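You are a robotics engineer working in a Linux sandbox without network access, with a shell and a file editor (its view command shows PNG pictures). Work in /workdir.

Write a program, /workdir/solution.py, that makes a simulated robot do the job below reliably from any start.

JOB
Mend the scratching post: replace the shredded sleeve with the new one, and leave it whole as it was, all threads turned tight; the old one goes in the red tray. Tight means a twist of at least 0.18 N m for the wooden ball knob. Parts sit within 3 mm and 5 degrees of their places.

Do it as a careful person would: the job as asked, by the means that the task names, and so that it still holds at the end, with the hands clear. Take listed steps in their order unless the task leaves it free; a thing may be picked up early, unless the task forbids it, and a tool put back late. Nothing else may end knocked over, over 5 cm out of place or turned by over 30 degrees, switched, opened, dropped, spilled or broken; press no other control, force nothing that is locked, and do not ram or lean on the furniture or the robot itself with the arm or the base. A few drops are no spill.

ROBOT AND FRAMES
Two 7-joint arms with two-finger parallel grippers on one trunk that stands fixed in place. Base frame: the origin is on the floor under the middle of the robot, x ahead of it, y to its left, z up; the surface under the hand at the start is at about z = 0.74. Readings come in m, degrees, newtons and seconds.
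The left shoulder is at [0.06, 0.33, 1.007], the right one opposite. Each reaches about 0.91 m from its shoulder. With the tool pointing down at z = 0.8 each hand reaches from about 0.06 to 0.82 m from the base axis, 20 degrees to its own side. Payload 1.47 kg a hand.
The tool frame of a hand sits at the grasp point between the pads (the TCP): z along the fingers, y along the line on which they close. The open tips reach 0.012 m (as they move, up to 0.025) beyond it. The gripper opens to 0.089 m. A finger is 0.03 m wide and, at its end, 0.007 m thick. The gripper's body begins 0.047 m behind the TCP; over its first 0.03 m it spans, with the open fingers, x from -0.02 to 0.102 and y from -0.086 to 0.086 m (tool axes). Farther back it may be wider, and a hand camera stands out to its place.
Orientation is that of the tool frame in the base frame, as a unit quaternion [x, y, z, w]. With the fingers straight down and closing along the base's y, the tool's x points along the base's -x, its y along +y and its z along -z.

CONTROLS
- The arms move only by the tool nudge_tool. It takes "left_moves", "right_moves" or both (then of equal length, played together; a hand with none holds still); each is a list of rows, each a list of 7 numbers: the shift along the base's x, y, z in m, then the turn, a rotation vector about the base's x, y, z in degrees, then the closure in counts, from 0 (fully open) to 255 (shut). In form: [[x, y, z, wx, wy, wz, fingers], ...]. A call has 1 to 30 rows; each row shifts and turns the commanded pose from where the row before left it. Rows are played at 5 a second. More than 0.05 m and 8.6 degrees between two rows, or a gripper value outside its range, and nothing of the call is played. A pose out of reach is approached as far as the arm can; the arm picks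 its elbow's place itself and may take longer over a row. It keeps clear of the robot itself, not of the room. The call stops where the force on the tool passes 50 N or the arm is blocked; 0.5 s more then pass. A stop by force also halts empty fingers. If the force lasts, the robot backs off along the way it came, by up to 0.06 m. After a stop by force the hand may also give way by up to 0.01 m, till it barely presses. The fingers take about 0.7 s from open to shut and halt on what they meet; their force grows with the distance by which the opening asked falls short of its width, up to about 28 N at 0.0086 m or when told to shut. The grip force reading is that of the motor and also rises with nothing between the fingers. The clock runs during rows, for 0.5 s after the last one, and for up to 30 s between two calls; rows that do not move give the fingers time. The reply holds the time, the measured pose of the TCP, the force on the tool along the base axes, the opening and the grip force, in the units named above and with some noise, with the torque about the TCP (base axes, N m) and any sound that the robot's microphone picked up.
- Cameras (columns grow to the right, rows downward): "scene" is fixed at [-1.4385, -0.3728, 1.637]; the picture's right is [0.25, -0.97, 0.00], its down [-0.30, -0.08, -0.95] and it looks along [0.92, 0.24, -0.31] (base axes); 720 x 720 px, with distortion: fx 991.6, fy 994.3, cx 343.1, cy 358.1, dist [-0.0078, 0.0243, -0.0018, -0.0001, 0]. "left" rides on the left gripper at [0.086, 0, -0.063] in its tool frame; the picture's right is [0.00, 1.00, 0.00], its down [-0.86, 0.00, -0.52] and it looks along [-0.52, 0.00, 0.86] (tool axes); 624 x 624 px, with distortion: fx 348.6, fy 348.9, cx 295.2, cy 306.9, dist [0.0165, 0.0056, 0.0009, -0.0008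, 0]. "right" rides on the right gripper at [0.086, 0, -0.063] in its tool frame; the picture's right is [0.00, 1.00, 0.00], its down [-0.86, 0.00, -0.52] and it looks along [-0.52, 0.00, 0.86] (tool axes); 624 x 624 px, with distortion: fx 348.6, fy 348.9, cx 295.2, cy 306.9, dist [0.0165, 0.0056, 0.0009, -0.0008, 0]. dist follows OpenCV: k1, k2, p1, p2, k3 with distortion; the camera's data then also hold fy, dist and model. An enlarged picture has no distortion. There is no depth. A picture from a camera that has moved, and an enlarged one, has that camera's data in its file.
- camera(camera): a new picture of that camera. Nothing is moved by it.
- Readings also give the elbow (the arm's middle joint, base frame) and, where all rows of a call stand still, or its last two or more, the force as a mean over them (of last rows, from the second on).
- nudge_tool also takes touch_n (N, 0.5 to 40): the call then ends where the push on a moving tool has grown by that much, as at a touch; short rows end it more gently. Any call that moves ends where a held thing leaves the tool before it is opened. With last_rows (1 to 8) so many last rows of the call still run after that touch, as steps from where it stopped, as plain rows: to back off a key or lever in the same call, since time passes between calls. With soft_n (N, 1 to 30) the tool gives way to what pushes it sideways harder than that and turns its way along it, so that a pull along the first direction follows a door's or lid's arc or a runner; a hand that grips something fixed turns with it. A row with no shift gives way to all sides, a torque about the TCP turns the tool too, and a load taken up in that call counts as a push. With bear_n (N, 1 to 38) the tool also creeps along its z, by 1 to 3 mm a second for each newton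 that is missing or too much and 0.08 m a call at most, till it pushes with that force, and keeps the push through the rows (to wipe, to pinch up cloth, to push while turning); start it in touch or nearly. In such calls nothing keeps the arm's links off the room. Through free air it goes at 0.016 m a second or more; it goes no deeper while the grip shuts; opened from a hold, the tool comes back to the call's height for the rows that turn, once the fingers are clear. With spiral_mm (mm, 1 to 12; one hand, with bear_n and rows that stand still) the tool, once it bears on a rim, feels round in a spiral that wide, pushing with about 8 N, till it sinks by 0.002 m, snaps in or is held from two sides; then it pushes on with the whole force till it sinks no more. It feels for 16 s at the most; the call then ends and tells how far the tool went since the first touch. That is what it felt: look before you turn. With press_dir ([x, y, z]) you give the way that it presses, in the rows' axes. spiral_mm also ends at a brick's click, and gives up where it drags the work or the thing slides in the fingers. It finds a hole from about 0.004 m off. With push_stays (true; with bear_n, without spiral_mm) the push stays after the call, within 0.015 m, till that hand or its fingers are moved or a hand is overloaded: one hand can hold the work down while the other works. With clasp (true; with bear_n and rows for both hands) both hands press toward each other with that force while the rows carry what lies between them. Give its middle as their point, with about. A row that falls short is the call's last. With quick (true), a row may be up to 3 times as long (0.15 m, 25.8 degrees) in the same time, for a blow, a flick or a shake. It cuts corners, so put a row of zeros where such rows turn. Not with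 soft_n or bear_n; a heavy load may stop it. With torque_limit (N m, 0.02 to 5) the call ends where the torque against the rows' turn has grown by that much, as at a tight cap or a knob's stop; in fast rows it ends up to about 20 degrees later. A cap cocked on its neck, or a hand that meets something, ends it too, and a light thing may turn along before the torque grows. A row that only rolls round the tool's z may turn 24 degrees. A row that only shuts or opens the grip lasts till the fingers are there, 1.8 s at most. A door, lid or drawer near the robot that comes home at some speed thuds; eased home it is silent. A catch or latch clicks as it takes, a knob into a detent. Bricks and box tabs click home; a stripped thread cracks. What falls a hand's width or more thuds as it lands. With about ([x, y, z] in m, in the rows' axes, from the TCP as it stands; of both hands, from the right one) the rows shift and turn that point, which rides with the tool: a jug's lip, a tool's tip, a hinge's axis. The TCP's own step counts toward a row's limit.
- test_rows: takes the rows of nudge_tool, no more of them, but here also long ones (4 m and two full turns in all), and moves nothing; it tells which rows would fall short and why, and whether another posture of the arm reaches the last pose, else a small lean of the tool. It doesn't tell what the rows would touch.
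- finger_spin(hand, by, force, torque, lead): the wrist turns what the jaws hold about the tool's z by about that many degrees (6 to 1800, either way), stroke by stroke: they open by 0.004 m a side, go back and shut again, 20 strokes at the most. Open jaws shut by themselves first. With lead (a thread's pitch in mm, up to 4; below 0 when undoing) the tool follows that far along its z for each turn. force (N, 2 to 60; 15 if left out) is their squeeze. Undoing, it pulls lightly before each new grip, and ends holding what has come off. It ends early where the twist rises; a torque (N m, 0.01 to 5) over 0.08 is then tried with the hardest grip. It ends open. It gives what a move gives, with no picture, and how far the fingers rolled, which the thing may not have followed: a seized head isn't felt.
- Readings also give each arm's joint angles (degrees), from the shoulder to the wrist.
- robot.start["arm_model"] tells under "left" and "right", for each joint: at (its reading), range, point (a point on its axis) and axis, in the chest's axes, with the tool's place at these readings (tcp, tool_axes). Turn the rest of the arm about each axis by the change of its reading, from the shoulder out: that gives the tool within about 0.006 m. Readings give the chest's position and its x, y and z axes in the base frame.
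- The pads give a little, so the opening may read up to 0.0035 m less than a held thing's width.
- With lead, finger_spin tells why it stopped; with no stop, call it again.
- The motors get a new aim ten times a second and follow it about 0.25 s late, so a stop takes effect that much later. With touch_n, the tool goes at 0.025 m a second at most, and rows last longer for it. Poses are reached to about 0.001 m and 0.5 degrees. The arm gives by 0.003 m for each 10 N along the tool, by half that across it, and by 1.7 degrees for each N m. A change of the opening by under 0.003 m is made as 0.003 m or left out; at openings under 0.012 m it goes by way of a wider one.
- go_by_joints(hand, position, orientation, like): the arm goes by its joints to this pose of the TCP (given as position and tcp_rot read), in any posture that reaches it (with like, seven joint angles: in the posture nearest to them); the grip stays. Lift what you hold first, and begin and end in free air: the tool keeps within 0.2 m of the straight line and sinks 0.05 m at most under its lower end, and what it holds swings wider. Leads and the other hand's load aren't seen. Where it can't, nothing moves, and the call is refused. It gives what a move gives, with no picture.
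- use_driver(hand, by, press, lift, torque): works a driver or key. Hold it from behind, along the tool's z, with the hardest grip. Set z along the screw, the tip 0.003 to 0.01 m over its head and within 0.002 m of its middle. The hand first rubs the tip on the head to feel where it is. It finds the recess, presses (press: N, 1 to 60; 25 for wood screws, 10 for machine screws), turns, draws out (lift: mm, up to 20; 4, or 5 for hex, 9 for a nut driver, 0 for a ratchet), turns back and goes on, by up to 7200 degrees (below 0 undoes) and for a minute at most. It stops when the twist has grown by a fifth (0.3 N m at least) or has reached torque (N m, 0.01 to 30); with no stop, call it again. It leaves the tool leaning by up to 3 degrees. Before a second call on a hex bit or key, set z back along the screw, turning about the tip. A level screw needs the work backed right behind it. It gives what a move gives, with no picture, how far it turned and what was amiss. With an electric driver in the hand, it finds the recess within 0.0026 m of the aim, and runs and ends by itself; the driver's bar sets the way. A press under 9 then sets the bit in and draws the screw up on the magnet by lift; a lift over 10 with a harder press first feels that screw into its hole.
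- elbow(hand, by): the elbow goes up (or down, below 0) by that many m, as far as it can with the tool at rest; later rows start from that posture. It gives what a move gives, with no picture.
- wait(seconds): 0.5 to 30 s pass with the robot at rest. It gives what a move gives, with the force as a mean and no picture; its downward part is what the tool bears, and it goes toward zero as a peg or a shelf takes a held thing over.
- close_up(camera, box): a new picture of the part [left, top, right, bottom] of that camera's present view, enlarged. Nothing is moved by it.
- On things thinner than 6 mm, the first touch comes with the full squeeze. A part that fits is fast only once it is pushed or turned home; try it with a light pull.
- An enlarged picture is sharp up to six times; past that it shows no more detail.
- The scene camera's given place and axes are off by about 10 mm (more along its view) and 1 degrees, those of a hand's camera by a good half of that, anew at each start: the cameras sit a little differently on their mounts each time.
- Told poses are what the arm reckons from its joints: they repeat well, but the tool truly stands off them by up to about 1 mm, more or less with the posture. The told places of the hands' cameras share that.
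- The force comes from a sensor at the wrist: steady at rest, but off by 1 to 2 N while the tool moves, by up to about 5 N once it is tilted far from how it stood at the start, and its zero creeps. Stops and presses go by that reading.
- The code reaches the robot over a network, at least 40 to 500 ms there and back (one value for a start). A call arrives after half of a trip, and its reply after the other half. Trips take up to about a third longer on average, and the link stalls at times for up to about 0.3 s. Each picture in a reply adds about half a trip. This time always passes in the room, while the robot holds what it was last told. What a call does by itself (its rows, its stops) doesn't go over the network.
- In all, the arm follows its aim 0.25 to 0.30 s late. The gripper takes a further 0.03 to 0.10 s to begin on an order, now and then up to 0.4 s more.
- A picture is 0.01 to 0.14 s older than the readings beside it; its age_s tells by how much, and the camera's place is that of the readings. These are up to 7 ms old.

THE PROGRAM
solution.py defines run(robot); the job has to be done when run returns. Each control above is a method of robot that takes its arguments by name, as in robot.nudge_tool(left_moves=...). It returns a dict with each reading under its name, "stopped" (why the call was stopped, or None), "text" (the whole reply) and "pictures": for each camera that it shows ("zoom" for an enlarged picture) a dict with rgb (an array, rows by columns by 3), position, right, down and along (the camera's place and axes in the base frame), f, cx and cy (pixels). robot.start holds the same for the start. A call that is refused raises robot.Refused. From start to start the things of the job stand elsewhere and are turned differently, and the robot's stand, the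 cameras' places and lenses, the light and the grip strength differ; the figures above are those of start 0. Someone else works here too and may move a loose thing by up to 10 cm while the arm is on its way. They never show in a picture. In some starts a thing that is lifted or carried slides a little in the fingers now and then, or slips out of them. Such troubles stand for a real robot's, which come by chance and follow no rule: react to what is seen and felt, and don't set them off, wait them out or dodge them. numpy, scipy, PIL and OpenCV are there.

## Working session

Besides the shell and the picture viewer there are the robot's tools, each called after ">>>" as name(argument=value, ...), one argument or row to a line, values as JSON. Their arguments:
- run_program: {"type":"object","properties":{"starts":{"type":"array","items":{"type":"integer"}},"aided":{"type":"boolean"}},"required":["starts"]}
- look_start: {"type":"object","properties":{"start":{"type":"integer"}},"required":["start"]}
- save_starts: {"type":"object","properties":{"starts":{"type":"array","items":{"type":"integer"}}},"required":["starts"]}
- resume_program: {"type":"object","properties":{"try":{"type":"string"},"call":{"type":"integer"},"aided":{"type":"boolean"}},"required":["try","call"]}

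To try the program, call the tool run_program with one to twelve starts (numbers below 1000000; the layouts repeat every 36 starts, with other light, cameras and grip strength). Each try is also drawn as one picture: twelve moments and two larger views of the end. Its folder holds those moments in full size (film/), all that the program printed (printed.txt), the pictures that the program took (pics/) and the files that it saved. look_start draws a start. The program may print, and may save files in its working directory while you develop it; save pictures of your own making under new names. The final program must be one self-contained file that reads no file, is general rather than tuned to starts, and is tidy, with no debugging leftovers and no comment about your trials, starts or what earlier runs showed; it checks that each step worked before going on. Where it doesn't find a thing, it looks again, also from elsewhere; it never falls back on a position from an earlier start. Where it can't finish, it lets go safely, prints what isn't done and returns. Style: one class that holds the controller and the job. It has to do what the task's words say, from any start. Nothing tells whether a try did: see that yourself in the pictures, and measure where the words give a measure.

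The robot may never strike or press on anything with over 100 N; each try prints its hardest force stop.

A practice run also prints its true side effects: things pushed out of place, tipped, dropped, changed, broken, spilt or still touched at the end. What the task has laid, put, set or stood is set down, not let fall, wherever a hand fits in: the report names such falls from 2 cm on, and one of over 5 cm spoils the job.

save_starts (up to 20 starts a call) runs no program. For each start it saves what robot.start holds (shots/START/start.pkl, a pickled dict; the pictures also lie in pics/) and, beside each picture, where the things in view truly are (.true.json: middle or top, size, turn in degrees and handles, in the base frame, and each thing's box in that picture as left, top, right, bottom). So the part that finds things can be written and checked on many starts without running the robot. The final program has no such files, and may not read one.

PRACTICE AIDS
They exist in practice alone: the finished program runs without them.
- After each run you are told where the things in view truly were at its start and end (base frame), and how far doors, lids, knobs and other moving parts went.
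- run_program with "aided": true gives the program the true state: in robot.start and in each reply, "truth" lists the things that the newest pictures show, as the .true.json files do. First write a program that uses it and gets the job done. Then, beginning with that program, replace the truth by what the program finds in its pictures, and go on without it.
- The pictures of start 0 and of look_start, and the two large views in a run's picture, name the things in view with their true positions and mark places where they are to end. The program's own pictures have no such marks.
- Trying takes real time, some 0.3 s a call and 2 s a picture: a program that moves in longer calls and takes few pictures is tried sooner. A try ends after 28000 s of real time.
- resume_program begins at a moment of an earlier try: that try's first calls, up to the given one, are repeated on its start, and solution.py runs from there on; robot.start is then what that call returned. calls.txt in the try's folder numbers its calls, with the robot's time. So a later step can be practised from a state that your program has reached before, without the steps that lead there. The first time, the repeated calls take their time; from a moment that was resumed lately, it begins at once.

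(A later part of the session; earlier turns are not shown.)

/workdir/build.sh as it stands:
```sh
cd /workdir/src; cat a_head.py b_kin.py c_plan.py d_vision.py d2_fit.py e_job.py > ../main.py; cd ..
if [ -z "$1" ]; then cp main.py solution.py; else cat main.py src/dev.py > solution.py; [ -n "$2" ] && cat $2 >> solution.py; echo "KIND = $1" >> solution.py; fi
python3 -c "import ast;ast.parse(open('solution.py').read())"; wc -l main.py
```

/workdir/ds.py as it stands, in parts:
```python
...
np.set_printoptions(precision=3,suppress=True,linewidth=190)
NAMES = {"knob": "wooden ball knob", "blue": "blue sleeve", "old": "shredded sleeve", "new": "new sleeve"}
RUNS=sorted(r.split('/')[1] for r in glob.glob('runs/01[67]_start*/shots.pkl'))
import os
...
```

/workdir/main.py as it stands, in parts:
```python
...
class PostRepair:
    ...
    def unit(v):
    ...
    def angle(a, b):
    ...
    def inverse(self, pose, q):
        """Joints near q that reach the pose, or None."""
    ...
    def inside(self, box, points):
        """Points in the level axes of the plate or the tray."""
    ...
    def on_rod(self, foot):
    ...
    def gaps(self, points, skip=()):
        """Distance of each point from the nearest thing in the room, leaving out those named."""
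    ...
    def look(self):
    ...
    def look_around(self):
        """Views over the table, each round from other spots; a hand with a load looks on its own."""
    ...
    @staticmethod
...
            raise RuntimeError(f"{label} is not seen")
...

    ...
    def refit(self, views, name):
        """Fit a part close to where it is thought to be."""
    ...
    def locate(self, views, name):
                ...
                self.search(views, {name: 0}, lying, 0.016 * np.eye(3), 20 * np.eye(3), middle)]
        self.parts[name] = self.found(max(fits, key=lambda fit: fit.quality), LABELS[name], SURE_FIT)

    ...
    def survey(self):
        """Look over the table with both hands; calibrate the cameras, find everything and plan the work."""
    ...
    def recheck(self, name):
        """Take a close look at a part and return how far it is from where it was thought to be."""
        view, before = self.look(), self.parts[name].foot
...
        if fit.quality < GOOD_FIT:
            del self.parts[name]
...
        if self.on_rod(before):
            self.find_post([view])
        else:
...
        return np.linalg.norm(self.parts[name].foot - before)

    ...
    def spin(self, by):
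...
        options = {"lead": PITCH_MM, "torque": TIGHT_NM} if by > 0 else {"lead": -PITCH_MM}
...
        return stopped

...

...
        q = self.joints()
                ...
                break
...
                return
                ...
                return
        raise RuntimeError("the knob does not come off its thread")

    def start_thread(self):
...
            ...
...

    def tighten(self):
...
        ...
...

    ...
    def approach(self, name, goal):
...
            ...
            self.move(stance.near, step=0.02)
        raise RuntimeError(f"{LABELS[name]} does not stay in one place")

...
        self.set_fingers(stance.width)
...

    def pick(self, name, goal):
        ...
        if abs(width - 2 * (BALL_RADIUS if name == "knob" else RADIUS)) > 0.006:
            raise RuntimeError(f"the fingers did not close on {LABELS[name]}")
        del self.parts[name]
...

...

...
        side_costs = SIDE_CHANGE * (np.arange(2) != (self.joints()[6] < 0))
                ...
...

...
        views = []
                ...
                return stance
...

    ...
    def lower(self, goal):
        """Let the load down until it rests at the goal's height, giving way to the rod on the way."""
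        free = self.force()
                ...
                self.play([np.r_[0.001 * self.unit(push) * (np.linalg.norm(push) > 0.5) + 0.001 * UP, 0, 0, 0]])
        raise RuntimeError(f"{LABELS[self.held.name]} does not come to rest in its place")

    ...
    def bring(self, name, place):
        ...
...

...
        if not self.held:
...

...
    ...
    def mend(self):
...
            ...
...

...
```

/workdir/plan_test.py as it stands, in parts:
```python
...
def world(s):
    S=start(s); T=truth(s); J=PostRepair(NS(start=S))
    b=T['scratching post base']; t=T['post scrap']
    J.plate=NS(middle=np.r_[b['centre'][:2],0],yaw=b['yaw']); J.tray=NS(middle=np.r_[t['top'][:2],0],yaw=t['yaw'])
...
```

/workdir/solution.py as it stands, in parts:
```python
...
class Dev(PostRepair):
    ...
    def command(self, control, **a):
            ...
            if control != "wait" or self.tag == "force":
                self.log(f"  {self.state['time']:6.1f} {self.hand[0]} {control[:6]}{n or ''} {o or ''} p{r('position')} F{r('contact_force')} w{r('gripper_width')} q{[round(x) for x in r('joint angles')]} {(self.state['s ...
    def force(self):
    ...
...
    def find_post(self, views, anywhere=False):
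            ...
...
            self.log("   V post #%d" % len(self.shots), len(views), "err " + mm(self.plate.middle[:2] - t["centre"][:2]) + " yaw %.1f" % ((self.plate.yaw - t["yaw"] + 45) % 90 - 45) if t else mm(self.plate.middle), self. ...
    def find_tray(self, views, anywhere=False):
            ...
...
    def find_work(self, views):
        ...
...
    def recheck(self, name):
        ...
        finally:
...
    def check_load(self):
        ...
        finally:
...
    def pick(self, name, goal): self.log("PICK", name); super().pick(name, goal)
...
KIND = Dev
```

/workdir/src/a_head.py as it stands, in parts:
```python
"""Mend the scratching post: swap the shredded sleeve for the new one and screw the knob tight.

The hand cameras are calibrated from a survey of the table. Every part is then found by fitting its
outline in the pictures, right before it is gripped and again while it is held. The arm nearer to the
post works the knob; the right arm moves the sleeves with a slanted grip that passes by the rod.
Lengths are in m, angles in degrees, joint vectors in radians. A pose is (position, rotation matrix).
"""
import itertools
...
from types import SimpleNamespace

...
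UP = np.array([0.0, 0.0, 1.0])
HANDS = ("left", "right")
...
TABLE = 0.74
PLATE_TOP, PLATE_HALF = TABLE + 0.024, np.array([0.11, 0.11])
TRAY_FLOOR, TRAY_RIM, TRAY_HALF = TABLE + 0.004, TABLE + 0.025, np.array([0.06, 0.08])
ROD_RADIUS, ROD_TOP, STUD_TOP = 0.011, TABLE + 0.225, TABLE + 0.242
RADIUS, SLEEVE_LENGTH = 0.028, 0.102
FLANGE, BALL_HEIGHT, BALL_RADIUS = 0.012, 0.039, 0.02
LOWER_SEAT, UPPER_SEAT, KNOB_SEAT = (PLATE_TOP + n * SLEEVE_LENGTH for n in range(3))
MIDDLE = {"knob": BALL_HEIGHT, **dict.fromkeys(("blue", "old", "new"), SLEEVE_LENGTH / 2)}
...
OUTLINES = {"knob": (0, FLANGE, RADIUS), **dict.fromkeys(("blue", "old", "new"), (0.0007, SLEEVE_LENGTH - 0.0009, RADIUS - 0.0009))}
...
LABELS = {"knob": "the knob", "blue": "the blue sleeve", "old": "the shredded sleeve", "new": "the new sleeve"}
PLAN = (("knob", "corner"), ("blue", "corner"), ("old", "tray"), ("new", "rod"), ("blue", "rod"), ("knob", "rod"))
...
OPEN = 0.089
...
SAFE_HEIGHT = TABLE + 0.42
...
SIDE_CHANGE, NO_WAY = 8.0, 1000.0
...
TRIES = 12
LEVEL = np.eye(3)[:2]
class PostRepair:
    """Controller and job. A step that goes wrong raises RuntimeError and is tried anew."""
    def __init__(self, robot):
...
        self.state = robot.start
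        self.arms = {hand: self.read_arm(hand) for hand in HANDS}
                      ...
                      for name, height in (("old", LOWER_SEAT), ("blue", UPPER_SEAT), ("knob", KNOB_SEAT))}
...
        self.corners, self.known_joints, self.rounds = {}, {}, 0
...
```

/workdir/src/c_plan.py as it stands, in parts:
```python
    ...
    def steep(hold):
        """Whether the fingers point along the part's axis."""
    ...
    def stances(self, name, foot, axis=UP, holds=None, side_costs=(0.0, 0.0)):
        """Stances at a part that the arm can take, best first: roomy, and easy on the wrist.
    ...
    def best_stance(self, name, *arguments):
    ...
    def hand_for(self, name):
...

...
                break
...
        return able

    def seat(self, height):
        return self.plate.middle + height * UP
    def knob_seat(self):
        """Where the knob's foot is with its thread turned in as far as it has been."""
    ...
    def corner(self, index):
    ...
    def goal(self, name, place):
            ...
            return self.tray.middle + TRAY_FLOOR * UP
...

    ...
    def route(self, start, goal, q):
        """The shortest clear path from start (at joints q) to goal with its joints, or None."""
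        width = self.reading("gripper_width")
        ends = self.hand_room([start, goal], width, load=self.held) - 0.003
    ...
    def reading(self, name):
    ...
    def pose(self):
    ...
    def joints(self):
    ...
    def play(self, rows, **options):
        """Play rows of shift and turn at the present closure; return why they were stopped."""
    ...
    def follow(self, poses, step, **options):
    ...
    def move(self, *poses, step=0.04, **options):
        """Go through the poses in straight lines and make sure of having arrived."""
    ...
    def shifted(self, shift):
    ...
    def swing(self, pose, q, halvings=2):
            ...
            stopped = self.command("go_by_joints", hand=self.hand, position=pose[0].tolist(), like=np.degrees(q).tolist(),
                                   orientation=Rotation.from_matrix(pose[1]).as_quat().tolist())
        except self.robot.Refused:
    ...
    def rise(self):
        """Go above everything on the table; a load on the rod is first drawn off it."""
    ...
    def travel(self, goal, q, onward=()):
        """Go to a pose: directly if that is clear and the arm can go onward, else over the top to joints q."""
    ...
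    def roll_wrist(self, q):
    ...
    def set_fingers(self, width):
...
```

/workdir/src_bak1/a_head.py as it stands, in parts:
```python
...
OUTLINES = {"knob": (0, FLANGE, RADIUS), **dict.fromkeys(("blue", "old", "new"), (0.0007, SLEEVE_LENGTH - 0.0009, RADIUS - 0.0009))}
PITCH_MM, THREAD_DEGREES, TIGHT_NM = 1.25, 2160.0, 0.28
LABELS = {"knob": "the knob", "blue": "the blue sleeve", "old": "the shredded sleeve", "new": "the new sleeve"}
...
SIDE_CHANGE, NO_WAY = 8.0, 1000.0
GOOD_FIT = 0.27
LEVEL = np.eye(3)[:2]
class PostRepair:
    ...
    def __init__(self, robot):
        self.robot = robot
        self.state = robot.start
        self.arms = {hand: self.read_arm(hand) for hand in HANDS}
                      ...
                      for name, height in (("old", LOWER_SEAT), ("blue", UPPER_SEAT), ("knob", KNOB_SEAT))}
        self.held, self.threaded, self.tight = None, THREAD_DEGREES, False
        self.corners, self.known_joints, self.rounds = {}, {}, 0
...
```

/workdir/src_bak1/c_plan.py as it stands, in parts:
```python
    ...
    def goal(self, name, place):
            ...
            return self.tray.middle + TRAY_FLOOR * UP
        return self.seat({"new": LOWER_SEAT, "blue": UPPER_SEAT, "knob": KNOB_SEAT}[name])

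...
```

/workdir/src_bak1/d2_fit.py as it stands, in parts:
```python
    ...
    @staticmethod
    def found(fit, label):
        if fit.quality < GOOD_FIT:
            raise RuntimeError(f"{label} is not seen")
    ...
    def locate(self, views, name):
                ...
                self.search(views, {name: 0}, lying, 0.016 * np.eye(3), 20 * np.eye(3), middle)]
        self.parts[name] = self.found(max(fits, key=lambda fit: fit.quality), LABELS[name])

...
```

```bash
cd /workdir; cp -r src src_bak1; cat > src/e_job.py <<'EOF'

    # ------------------------------------------------------------------ the knob's thread

    def count_thread(self, degrees):
        self.threaded = min(max(self.threaded + degrees, 0.0), THREAD_DEGREES)
        if "knob" in self.parts:
            self.parts["knob"].foot = self.knob_seat()

    def spin(self, by):
        """Turn the knob along its thread, stroke by stroke; return why the turning stopped."""
        options = {"lead": PITCH_MM, "torque": TIGHT_NM} if by > 0 else {"lead": -PITCH_MM}
        stopped = self.command("finger_spin", hand=self.hand, by=by, force=30, **options)
        self.count_thread(self.state.get("fingers rolled", 0.0))
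        return stopped

    def twist(self, degrees):
        """Turn the gripped knob in under a light push, or else out under a light pull; tell if that is borne."""
        way = -1 if degrees > 0 else 1
        about = (self.load_foot() - self.pose()[0]) * [1, 1, 0] if self.held else np.zeros(3)
        rows = [np.r_[np.zeros(5), -degrees / 8]] * (8 if degrees else 4)
        self.play(rows, bear_n=5, press_dir=[0, 0, way], about=about.tolist())
        self.count_thread(degrees)
        return -way * self.force()[2] > 3

    def unscrew(self, stance):
        """Spin the knob nearly off, then twist it under a pull, so that it comes free without jamming."""
        q = self.joints()
        for _ in range(8):
            if self.threaded < 2 * STROKE:
                break
            if "come off" in self.spin(max(1.5 * STROKE - self.threaded, -1800)):
                return
        for _ in range(12):
            self.set_fingers(stance.width)
            self.roll_wrist(q)
            self.move((stance.at[0] + self.knob_seat() - stance.foot, stance.at[1]), step=0.005)
            self.set_fingers(0.0)
            if not self.twist(-STROKE):
                return
        raise RuntimeError("the knob does not come off its thread")

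    def start_thread(self):
        """Feel the knob onto the stud and turn it in; a light pull shows that the thread has caught."""
        heights = STUD_TOP - np.array([0.002, 0.012]) - self.load_foot()[2]
        self.follow([self.shifted(height * UP) for height in heights], 0.002, touch_n=3)
        if self.load_foot()[2] > STUD_TOP - 0.005:
            self.feel_for_hole()
        self.twist(STROKE)
        if not self.twist(0):
            self.threaded = 0.0
            raise RuntimeError("the knob's thread does not catch")

    def tighten(self):
        """Spin the knob in until the twist rises; if that comes too soon or not at all, it has to go on anew."""
        stance = self.approach("knob", self.knob_seat())
        q = self.joints()
        twisted = any("twist" in self.spin(1800) for _ in range(8))
        self.tight = twisted and self.threaded > THREAD_DEGREES - 180
        if not self.tight:
            self.steps = [PLAN[0], PLAN[-1]]
        self.leave("knob", stance, q)
        if not self.tight:
            raise RuntimeError("the knob does not get tight at the end of its thread")

    # ------------------------------------------------------------------ handling the parts

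    def load_foot(self):
        place, rot = self.pose()
        return place + rot @ self.held.foot

    def approach(self, name, goal):
        """Bring open fingers round a part that is to go to a goal, following it if it has been moved."""
        self.use(self.able_hand(name))
        for _ in range(5):
            part = self.parts[name]
            stance = self.best_stance(name, part.foot, part.axis, None, self.side_costs(name, goal))
            self.travel(stance.near, stance.q_near, [stance.at, stance.above])
            self.set_fingers(stance.width)
            if self.recheck(name) > 0.006:
                continue
            part = self.parts[name]
            flipped = part.axis @ stance.axis < 0
            foot, axis = (part.foot + SLEEVE_LENGTH * part.axis, -part.axis) if flipped else (part.foot, part.axis)
            ahead = self.unit(stance.ahead - axis * (stance.ahead @ axis))
            stance = self.stance(name, foot, axis, ahead, stance.hold, stance.width)
            self.move(stance.at, step=0.01, touch_n=8)
            if self.recheck(name) < 0.005:
                return stance
            self.move(stance.near, step=0.02)
        raise RuntimeError(f"{LABELS[name]} does not stay in one place")

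    def leave(self, name, stance, q):
        """Let go of a part, back away from it and see that it stays."""
        self.set_fingers(stance.width)
        if abs(self.joints()[6] - q[6]) > 0.3:
            self.roll_wrist(q)
        self.move((self.pose()[0] + stance.near[0] - stance.at[0], stance.near[1]), step=0.015)
        self.recheck(name)

    def pick(self, name, goal):
        stance = self.approach(name, goal)
        q, screwed = self.joints(), name == "knob" and self.on_rod(stance.foot)
        if screwed:
            self.unscrew(stance)
            self.threaded = 0.0
        self.set_fingers(0.0)
        width = self.reading("gripper_width")
        if abs(width - 2 * (BALL_RADIUS if name == "knob" else RADIUS)) > 0.006:
            raise RuntimeError(f"the fingers did not close on {LABELS[name]}")
        del self.parts[name]
        self.held = SimpleNamespace(name=name, width=width, foot=stance.hold.foot, axis=stance.hold.axis, cost=0.0)
        self.move((stance.above[0], stance.above[1] @ stance.at[1].T @ self.pose()[1]), step=0.015)
        if screwed:
            self.roll_wrist(q)
        self.check_load()
        sag = (stance.above[0] + stance.above[1] @ stance.hold.foot - self.load_foot())[2]
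        if sag > 0.003:
            self.follow([self.shifted(sag * UP)], 0.015)

    def places_for_load(self, place):
        """The place itself, if the load is held well enough for it; then free corners, to take it anew."""
        name = self.held.name
        if place == "tray" or place == "rod" and self.steep(self.held) == (name == "knob"):
            yield place
        planned = self.corners.get(name)
        for index in sorted(range(4), key=lambda index: (index != planned, self.side_costs(name, self.corner(index)).min())):
            if self.gaps(self.corner(index) + 0.05 * UP) > RADIUS + 0.01:
                self.corners[name] = index
                yield "corner"

    def carry(self, name, wanted):
        """Take the load to a place, or beside it where the rod shows well; return the place and its stance."""
        side_costs = SIDE_CHANGE * (np.arange(2) != (self.joints()[6] < 0))
        for place in self.places_for_load(wanted):
            for stance in self.stances(name, self.goal(name, place), UP, [self.held], side_costs):
                inward = self.unit((self.arms[self.hand].shoulder - stance.foot) * [1, 1, 0])
                entry = (stance.above[0] + 0.06 * inward * (place == "rod"), stance.above[1])
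                q = self.inverse(entry, stance.q_above)
                self.travel(entry, stance.q_above if q is None else q, [stance.above, stance.at, stance.near])
                return place, stance
        raise RuntimeError(f"{LABELS[name]} cannot be set down as it is held")

    def aim(self, name, place, stance):
        """Hold the load upright over its place, going by pictures of both; return the final stance."""
        views = []
        for _ in range(5):
            views.append(self.check_load())
            if place == "rod":
                self.find_post(views)
            elif place == "tray":
                self.find_tray(views[-1:])
            stance = self.stance(name, self.goal(name, place), UP, stance.ahead, self.held, stance.width)
            miss = stance.above[0] - self.pose()[0]
            self.move(self.shifted(max(miss[2], 0) * UP), stance.above, step=0.015)
            if np.linalg.norm(miss) < (0.003 if place == "rod" else 0.008):
                return stance
        raise RuntimeError(f"{LABELS[name]} does not line up with its place")

    def feel_for_hole(self):
        self.play(np.zeros((10, 6)), bear_n=8, spiral_mm=5, press_dir=[0, 0, -1])

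    def lower(self, goal):
        """Let the load down until it rests at the goal's height, giving way to the rod on the way."""
        free = self.force()
        for _ in range(16):
            height = self.load_foot()[2] - goal[2]
            if height < -0.015:
                break
            drop, step = (height - 0.006, 0.005) if height > 0.01 else (0.014, 0.002)
            if not self.follow([self.shifted(-drop * UP)], step, touch_n=4):
                continue
            if self.load_foot()[2] > goal[2] + 0.006:
                self.check_load()
            if self.load_foot()[2] < goal[2] + 0.006:
                return
            if not self.on_rod(goal) or self.load_foot()[2] > ROD_TOP + 0.008:
                break
            if self.load_foot()[2] > ROD_TOP - 0.005:
                self.feel_for_hole()
            else:
                push = (self.force() - free) * [1, 1, 0]
                self.play([np.r_[0.001 * self.unit(push) * (np.linalg.norm(push) > 0.5) + 0.001 * UP, 0, 0, 0]])
        raise RuntimeError(f"{LABELS[self.held.name]} does not come to rest in its place")

    def put(self, name, place):
        place, stance = self.carry(name, place)
        stance, q = self.aim(name, place, stance), self.joints()
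        if name == "knob" and place == "rod":
            self.start_thread()
        else:
            self.lower(stance.foot)
        foot = self.goal(name, place) if place == "rod" else np.r_[self.load_foot()[:2], stance.foot[2]]
        self.held, self.parts[name] = None, SimpleNamespace(foot=foot, axis=UP)
        self.leave(name, stance, q)

    # ------------------------------------------------------------------ the job

    def is_at(self, name, place):
        part = self.parts.get(name)
        if part is None:
            return False
        if place == "tray":
            return (np.abs(self.inside(self.tray, part.foot + MIDDLE[name] * part.axis)) < TRAY_HALF - 0.025).all()
        if place == "corner":
            return part.axis[2] > 0.98 and not self.on_rod(part.foot) and abs(part.foot[2] - PLATE_TOP) < 0.005
        return part.axis[2] > 0.98 and np.linalg.norm(part.foot - self.goal(name, place)) < 0.01

    def bring(self, name, place):
        for _ in range(3):
            if self.is_at(name, place):
                return
            if not self.held:
                self.pick(name, self.goal(name, place))
            self.put(name, place)
        if not self.is_at(name, place):
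            raise RuntimeError(f"{LABELS[name]} does not get to its place")

    def back_off(self):
        """Free an empty hand of whatever it is at, and take it up."""
        if not self.held:
            self.set_fingers(min(max(self.reading("gripper_width") + 0.016, 0.07), OPEN))
        self.follow([self.shifted(0.03 * UP * (self.pose()[0][2] < SAFE_HEIGHT - 0.045))], 0.005, touch_n=6)
        self.rise()

    def withdraw(self):
        """Set down what is still held and take the hand away."""
        with suppress(*self.setbacks):
            if self.held:
                self.back_off()
                self.put(self.held.name, "corner")
        with suppress(*self.setbacks):
            if self.held:
                self.follow([self.shifted((TABLE - 0.005 - self.load_foot()[2]) * UP)], 0.005, touch_n=4)
        self.held = None
        with suppress(*self.setbacks):
            self.back_off()
            self.rest()

    def mend(self):
        """Work through the steps; after a setback, look where everything is and go on from there."""
        for _ in range(TRIES):
            try:
                if self.corners:
                    self.back_off()
                    self.find_work(self.look_around())
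                else:
                    self.survey()
                while self.steps:
                    self.bring(*self.steps[0])
                    del self.steps[0]
                if not self.tight:
                    self.tighten()
                break
            except self.setbacks as setback:
                print(f"Setback: {setback}.")
        self.withdraw()
        left = [f"bringing {LABELS[name]} to the {place}" for name, place in self.steps]
        left += [] if self.tight else ["tightening the knob"]
        print("Not done: " + ", ".join(left) + "." if left else "The post is mended.")


def run(robot):
    PostRepair(robot).mend()
EOF
python3 - <<'EOF'
import re
def sub(f,a,b,n=1):
    s=open(f).read(); assert s.count(a)>=1,(f,a); open(f,'w').write(s.replace(a,b,n))
sub('src/a_head.py','import itertools\n','import itertools\nfrom contextlib import suppress\n')
sub('src/a_head.py','PITCH_MM, THREAD_DEGREES, TIGHT_NM = 1.25, 2160.0, 0.28','PITCH_MM, THREAD_DEGREES, STROKE, TIGHT_NM = 1.25, 2160.0, 64.0, 0.28')
sub('src/a_head.py','GOOD_FIT = 0.27','GOOD_FIT, SURE_FIT = 0.27, 0.42\nTRIES = 12')
sub('src/a_head.py','        self.robot = robot\n','        self.robot, self.setbacks = robot, (RuntimeError, robot.Refused)\n')
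sub('src/a_head.py','self.held, self.threaded, self.tight = None, THREAD_DEGREES, False','self.steps, self.held, self.threaded, self.tight = list(PLAN), None, THREAD_DEGREES, False')
sub('src/c_plan.py','''    def seat(self, height):''','''    def able_hand(self, name):
        """The usual hand for a part, or the other one if only that can take it where it is."""
        part, working = self.parts[name], self.hand
        for self.hand in sorted(HANDS, key=lambda hand: hand != self.hand_for(name)):
            if next(self.stances(name, part.foot, part.axis), None):
                break
        able, self.hand = self.hand, working
        return able

    def seat(self, height):''')
sub('src/c_plan.py','''        return self.seat({"new": LOWER_SEAT, "blue": UPPER_SEAT, "knob": KNOB_SEAT}[name])''','''        return self.knob_seat() if name == "knob" else self.seat(UPPER_SEAT if name == "blue" else LOWER_SEAT)''')
sub('src/d2_fit.py','''        view, before = self.look(), self.parts[name].foot
        if self.on_rod(before):
            self.find_post([view])
            self.found(self.refit([view], name), LABELS[name])
        else:
            self.parts[name] = self.found(self.refit([view], name), LABELS[name])
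''','''        view, before = self.look(), self.parts[name].foot
        fit = self.refit([view], name)
        if fit.quality < GOOD_FIT:
            del self.parts[name]
            raise RuntimeError(f"{LABELS[name]} is not where it was")
        if self.on_rod(before):
            self.find_post([view])
        else:
            self.parts[name] = fit
''')
sub('src/d2_fit.py','''    def found(fit, label):
        if fit.quality < GOOD_FIT:''','''    def found(fit, label, least=GOOD_FIT):
        if fit.quality < least:''')
sub('src/d2_fit.py','''key=lambda fit: fit.quality), LABELS[name])''','''key=lambda fit: fit.quality), LABELS[name], SURE_FIT)''')
EOF
cat > src/dev.py <<'EOF'


# ================= development harness =================
import pickle, time, traceback, copy
NAMES = {"knob": "wooden ball knob", "blue": "blue sleeve", "old": "shredded sleeve", "new": "new sleeve"}
np.set_printoptions(precision=4, suppress=True, linewidth=200)
def mm(v): return "[" + " ".join("%.1f" % (1000 * x) for x in v) + "]"
class Dev(PostRepair):
    def __init__(self, robot):
        self.logf = open("log.txt", "w", buffering=1); self.truth = {}; self.shots = []; self.tag = ""; self.fits = []
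        super().__init__(robot); self.learn(robot.start)
    def log(self, *a): print(*a, file=self.logf)
    def learn(self, r):
        for t in r.get("truth") or []: self.truth[t["name"]] = t
    def command(self, control, **a):
        try: return super().command(control, **a)
        finally:
            self.learn(self.state); r = self.reading
            o = {k: v for k, v in a.items() if k not in ("hand", "position", "orientation", "like", "about", "force", "lead") and not k.endswith("moves")}
            n = len(a.get(self.hand + "_moves", []))
            extra = " | ".join(x for x in self.state["text"].split("\n") if not x.startswith(("left", "right", "chest", "time", "stopped")))
            if control != "wait" or self.tag == "force":
                self.log(f"  {self.state['time']:6.1f} {self.hand[0]} {control[:6]}{n or ''} {o or ''} p{r('position')} F{r('contact_force')} w{r('gripper_width')} q{[round(x) for x in r('joint angles')]} {(self.state['stopped'] or '')[:110]} {extra}")
    def force(self):
        self.tag = "force"; f = super().force(); self.tag = ""; return f
    def view(self, hand, reply):
        v = super().view(hand, reply); self.learn(reply)
        st = [f.name for f in traceback.extract_stack()][-8:-1]
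        self.shots.append(dict(hand=hand, lens=v.lens, told=v.told, tool=v.tool, width=v.width, png=cv2.imencode(".png", v.rgb)[1], truth=copy.deepcopy(self.truth), fresh=[t["name"] for t in reply.get("truth") or []],
                               held=copy.deepcopy(self.held), parts=copy.deepcopy(self.parts), plate=copy.deepcopy(self.plate), tray=copy.deepcopy(self.tray), stack=st, time=self.state["time"], valid=np.packbits(v.valid)))
        return v
    def fit(self, views, names, *a):
        f = super().fit(views, names, *a); self.fits.append("%s:%.2f" % ("+".join(names), f.quality)); return f
    def qs(self):
        s = " ".join(self.fits); self.fits = []; return s
    def err(self, name, foot, axis):
        t = self.truth.get(NAMES[name])
        if not t: return "at " + mm(foot) + " tilt %.1f" % self.angle(axis, UP)
        return "err " + mm(foot + axis * (0.0295 if name == "knob" else 0.051) - t["centre"]) + " tilt %.1f/%s" % (self.angle(axis, UP), t["tilt"])
    def find_post(self, views, anywhere=False):
        try: super().find_post(views, anywhere)
        finally:
            t = self.truth.get("scratching post base")
            self.log("   V post #%d" % len(self.shots), len(views), "err " + mm(self.plate.middle[:2] - t["centre"][:2]) + " yaw %.1f" % ((self.plate.yaw - t["yaw"] + 45) % 90 - 45) if t else mm(self.plate.middle), self.qs())
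    def find_tray(self, views, anywhere=False):
        try: super().find_tray(views, anywhere)
        finally:
            t = self.truth.get("post scrap")
            self.log("   V tray #%d" % len(self.shots), len(views), "err " + mm(self.tray.middle[:2] - t["top"][:2]) + " yaw %.1f" % ((self.tray.yaw - t["yaw"] + 90) % 180 - 90) if t else mm(self.tray.middle), self.qs())
    def find_work(self, views):
        t = time.process_time()
        try: super().find_work(views)
        finally: self.log("   V work", [(n, self.err(n, p.foot, p.axis)) for n, p in self.parts.items()], self.qs(), "cpu %.0f" % (time.process_time() - t))
    def recheck(self, name):
        d = -1
        try: d = super().recheck(name); return d
        finally:
            p = self.parts.get(name); self.log("   V recheck #%d" % len(self.shots), name, "moved %.1f" % (1000 * d), p and self.err(name, p.foot, p.axis), self.qs())
    def check_load(self):
        h = self.held; f = h.foot
        try: return super().check_load()
        finally:
            p, R = self.pose(); self.log("   V load #%d" % len(self.shots), h.name, "shift", mm(R @ (h.foot - f)), self.err(h.name, p + R @ h.foot, R @ h.axis), self.qs())
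    def pick(self, name, goal): self.log("PICK", name); super().pick(name, goal)
    def put(self, name, place): self.log("PUT", name, place); super().put(name, place)
    def tighten(self): self.log("TIGHTEN"); super().tighten(); self.log("TIGHT", self.threaded)
    def back_off(self): self.log("BACKOFF"); super().back_off()
    def plan_work(self): super().plan_work(); self.log("PLAN", self.knob_hand, self.knob_tilt, self.knob_lean, self.corners, "clutter", self.clutter.n)
def run(robot):
    J = KIND(robot)
    import builtins
    def pr(*a, **k):
        builtins.print(*a, **k)
        if "file" not in k: J.log("PRINT", *a); J.log("".join(traceback.format_exc().splitlines(True)[-9:-1:2]) if "Setback" in str(a) else "")
    globals()["print"] = pr
    try: J.mend()
    except Exception: J.log(traceback.format_exc()); builtins.print(traceback.format_exc()[-300:])
    finally: pickle.dump(dict(shots=J.shots, mounts=J.mounts, start={k: v for k, v in robot.start.items() if k != "pictures"}, clutter=J.clutter.data), open("shots.pkl", "wb"))
EOF
echo "
class X(Dev): pass" > /dev/null; bash build.sh Dev; python3 -m pyflakes main.py 2>/dev/null; grep -n "def goal" -A8 main.py
```

```text
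1137 main.py
366:    def goal(self, name, place):
367-        if place == "corner":
368-            return self.corner(self.corners[name])
369-        if place == "tray":
370-            return self.tray.middle + TRAY_FLOOR * UP
371-        return self.knob_seat() if name == "knob" else self.seat(UPPER_SEAT if name == "blue" else LOWER_SEAT)
372-
373-    def plan_work(self):
374-        """Pick the knob's hand and its lean, and the plate corners where two parts can wait."""
```

>>> run_program(
  starts=[12,43,50,23,0,31],
  aided=true,
)

```text
start 12: the program ran to its end; ended at 834 s after 279 calls; force stops 1, the hardest at 60 N; side effects: lolly mould yellow was pushed out of place; picture: runs/020_start12/film.png
truly, at the start (base frame, m): scratching post base middle [0.535, 0.262, 0.861], turned 4.0 degrees; new sleeve middle [0.418, 0.068, 0.791], turned 36.0 degrees; blue sleeve middle [0.535, 0.262, 0.917], turned 4.0 degrees; wooden ball knob middle [0.535, 0.262, 0.997], turned 4.0 degrees; shredded sleeve middle [0.535, 0.262, 0.815], turned 4.0 degrees; post scrap top [0.307, 0.294, 0.744], turned 29.0 degrees
truly, at the end (base frame, m): scratching post base middle [0.361, 0.189, 0.879], turned -48.0 degrees; new sleeve middle [0.418, 0.068, 0.791], turned 36.0 degrees; blue sleeve middle [0.366, 0.179, 0.934], turned -17.0 degrees; wooden ball knob middle [0.464, 0.171, 0.798], turned -134.0 degrees; shredded sleeve middle [0.357, 0.195, 0.834], turned -39.0 degrees; leaflet middle [0.426, 0.582, 0.873], turned 17.0 degrees
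Setback: it found no way there; nothing moved.
Setback: the arm was stopped: stopped in row 12 (left hand): the force on the tool passed its limit at 60 N (the readings are from after the stop); the commanded pose is now the measured one.
Setback: the post is not seen.
Setback: the post is not seen.
Setback: the post is not seen.
Setback: the knob does not come to rest in its place.
Setback: the blue sleeve is not where it was.
Setback: the red tray is not seen.
Setback: the red tray is not seen.
Setback: the blue sleeve is not seen.
Setback: the red tray is not seen.
Setback: the blue sleeve is not seen.
Not done: bringing the blue sleeve to the corner, bringing the shredded sleeve to the tray, bringing the new sleeve to the rod, bringing the blue sleeve to the rod, bringing the knob to the rod, tightening the knob.

start 43: the program ran to its end; ended at 746 s after 240 calls; force stops 0; side effects: none; picture: runs/020_start43/film.png
truly, at the start (base frame, m): scratching post base middle [0.62, -0.148, 0.861], turned -21.0 degrees; new sleeve middle [0.38, -0.21, 0.791], turned -147.0 degrees; blue sleeve middle [0.62, -0.148, 0.917], turned -21.0 degrees; wooden ball knob middle [0.62, -0.148, 0.997], turned -21.0 degrees; shredded sleeve middle [0.62, -0.148, 0.815], turned -21.0 degrees; post scrap top [0.405, -0.013, 0.744], turned -11.0 degrees
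truly, at the end (base frame, m): scratching post base middle [0.619, -0.149, 0.861], turned -20.0 degrees; new sleeve middle [0.62, -0.147, 0.815], turned -177.0 degrees; blue sleeve middle [0.619, -0.148, 0.917], turned -10.0 degrees; wooden ball knob middle [0.619, -0.149, 0.997], turned -76.0 degrees; shredded sleeve middle [0.405, -0.016, 0.795], turned 19.0 degrees; post scrap top [0.405, -0.013, 0.744], turned -11.0 degrees
Setback: the post is not seen.
The post is mended.

start 50: the program ran to its end; ended at 814 s after 281 calls; force stops 2, the hardest at 69 N; side effects: post knob on the floor; picture: runs/020_start50/film.png
truly, at the start (base frame, m): scratching post base middle [0.54, 0.013, 0.861], turned 2.0 degrees; new sleeve middle [0.324, -0.057, 0.791], turned -180.0 degrees; blue sleeve middle [0.54, 0.013, 0.917], turned 2.0 degrees; wooden ball knob middle [0.54, 0.013, 0.997], turned 2.0 degrees; shredded sleeve middle [0.54, 0.013, 0.815], turned 2.0 degrees; post scrap top [0.325, 0.113, 0.744], turned -10.0 degrees; red tray middle [0.325, 0.113, 0.752], turned -10.0 degrees
truly, at the end (base frame, m): scratching post base middle [0.415, 0.192, 0.879], turned -87.0 degrees; new sleeve middle [0.323, -0.057, 0.791], turned 179.0 degrees; blue sleeve middle [0.427, 0.193, 0.934], turned -88.0 degrees; wooden ball knob middle [0.234, -0.39, 0.029], turned -80.0 degrees; shredded sleeve middle [0.406, 0.193, 0.834], turned -86.0 degrees; post scrap top [0.283, 0.12, 0.744], turned -22.0 degrees
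Setback: the arm was stopped: stopped in row 8 (left hand): the force on the tool passed its limit at 59 N (the readings are from after the stop); the commanded pose is now the measured one.
Setback: the arm was stopped: stopped in row 5 (left hand): the force on the tool passed its limit at 69 N (the readings are from after the stop); the commanded pose is now the measured one.
Setback: the knob does not come to rest in its place.
Setback: the knob does not come to rest in its place.
Setback: the knob does not come to rest in its place.
Setback: the knob does not come to rest in its place.
Setback: the knob does not come to rest in its place.
Setback: the knob does not come to rest in its place.
Setback: the knob does not come to rest in its place.
Setback: the knob does not come to rest in its place.
Setback: the knob does not come to rest in its place.
Setback: the knob does not come to rest in its place.
Not done: bringing the knob to the corner, bringing the blue sleeve to the corner, bringing the shredded sleeve to the tray, bringing the new sleeve to the rod, bringing the blue sleeve to the rod, bringing the knob to the rod, tightening the knob.

start 23: the program ran to its end; ended at 863 s after 303 calls; force stops 1, the hardest at 81 N; side effects: post base on the floor; post worn on the floor; post blue on the floor; picture: runs/020_start23/film.png
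truly, at the start (base frame, m): scratching post base middle [0.655, -0.021, 0.861], turned 12.0 degrees; new sleeve middle [0.385, -0.113, 0.791], turned -100.0 degrees; blue sleeve middle [0.655, -0.021, 0.917], turned 12.0 degrees; wooden ball knob middle [0.655, -0.021, 0.997], turned 12.0 degrees; shredded sleeve middle [0.655, -0.021, 0.815], turned 12.0 degrees; post scrap top [0.406, 0.055, 0.744], turned -1.0 degrees; leaflet middle [0.554, 0.305, 0.873], turned 3.0 degrees; red tray middle [0.406, 0.055, 0.752], turned -1.0 degrees
truly, at the end (base frame, m): scratching post base middle [0.3, -0.317, 0.06], turned 76.0 degrees; new sleeve middle [0.385, -0.113, 0.791], turned -99.0 degrees; blue sleeve middle [0.35, -0.492, 0.028], turned -19.0 degrees; wooden ball knob middle [0.493, -0.163, 0.769], turned -168.0 degrees; shredded sleeve middle [0.292, -0.351, 0.045], turned 108.0 degrees; post scrap top [0.406, 0.055, 0.744], turned -1.0 degrees
Setback: the arm was stopped: stopped in row 7 (right hand): the force on the tool passed its limit at 81 N (the readings are from after the stop); the commanded pose is now the measured one.
Setback: the post is not seen.
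Setback: the post is not seen.
Setback: the knob does not come to rest in its place.
Setback: the knob does not come to rest in its place.
Setback: the knob does not come to rest in its place.
Setback: the knob does not come to rest in its place.
Setback: the knob does not come to rest in its place.
Setback: the knob does not come to rest in its place.
Setback: the knob does not come to rest in its place.
Setback: the knob does not come to rest in its place.
Setback: the knob does not come to rest in its place.
Not done: bringing the knob to the corner, bringing the blue sleeve to the corner, bringing the shredded sleeve to the tray, bringing the new sleeve to the rod, bringing the blue sleeve to the rod, bringing the knob to the rod, tightening the knob.

start 0: the program ran to its end; ended at 901 s after 390 calls; force stops 0; side effects: none; picture: runs/020_start0/film.png
truly, at the start (base frame, m): scratching post base middle [0.573, 0.133, 0.861], turned -6.0 degrees; new sleeve middle [0.402, -0.024, 0.791], turned -179.0 degrees; blue sleeve middle [0.573, 0.133, 0.917], turned -6.0 degrees; wooden ball knob middle [0.573, 0.133, 0.997], turned -6.0 degrees; shredded sleeve middle [0.573, 0.133, 0.815], turned -6.0 degrees; post scrap top [0.349, 0.131, 0.744], turned 4.0 degrees; red tray middle [0.349, 0.131, 0.752], turned 4.0 degrees
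truly, at the end (base frame, m): scratching post base middle [0.573, 0.133, 0.861], turned -6.0 degrees; new sleeve middle [0.402, -0.024, 0.791], turned -179.0 degrees; blue sleeve middle [0.573, 0.133, 0.917], turned -6.0 degrees; wooden ball knob middle [0.573, 0.133, 0.997], turned -6.0 degrees; shredded sleeve middle [0.573, 0.133, 0.815], turned -6.0 degrees; post scrap top [0.349, 0.131, 0.744], turned 4.0 degrees
Setback: the post is not seen.
Setback: the post is not seen.
Setback: the post is not seen.
Setback: the post is not seen.
Setback: the post is not seen.
Setback: the post is not seen.
Setback: the post is not seen.
Setback: the post is not seen.
Setback: the post is not seen.
Setback: the post is not seen.
Setback: the post is not seen.
Setback: the post is not seen.
Not done: bringing the knob to the corner, bringing the blue sleeve to the corner, bringing the shredded sleeve to the tray, bringing the new sleeve to the rod, bringing the blue sleeve to the rod, bringing the knob to the rod, tightening the knob.

start 31: the program ran to its end; ended at 839 s after 390 calls; force stops 0; side effects: none; picture: runs/020_start31/film.png
truly, at the start (base frame, m): scratching post base middle [0.664, -0.06, 0.861], turned 8.0 degrees; new sleeve middle [0.366, -0.131, 0.791], turned -98.0 degrees; blue sleeve middle [0.664, -0.06, 0.917], turned 8.0 degrees; wooden ball knob middle [0.664, -0.06, 0.997], turned 8.0 degrees; shredded sleeve middle [0.664, -0.06, 0.815], turned 8.0 degrees; post scrap top [0.428, 0.018, 0.744], turned -16.0 degrees
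truly, at the end (base frame, m): scratching post base middle [0.664, -0.06, 0.861], turned 8.0 degrees; new sleeve middle [0.366, -0.131, 0.791], turned -98.0 degrees; blue sleeve middle [0.664, -0.06, 0.917], turned 8.0 degrees; wooden ball knob middle [0.664, -0.06, 0.997], turned 8.0 degrees; shredded sleeve middle [0.664, -0.06, 0.815], turned 8.0 degrees; post scrap top [0.428, 0.018, 0.744], turned -16.0 degrees
Setback: the post is not seen.
Setback: the post is not seen.
Setback: the post is not seen.
Setback: the post is not seen.
Setback: the post is not seen.
Setback: the post is not seen.
Setback: the post is not seen.
Setback: the post is not seen.
Setback: the post is not seen.
Setback: the post is not seen.
Setback: the post is not seen.
Setback: the post is not seen.
Not done: bringing the knob to the corner, bringing the blue sleeve to the corner, bringing the shredded sleeve to the tray, bringing the new sleeve to the rod, bringing the blue sleeve to the rod, bringing the knob to the rod, tightening the knob.
```

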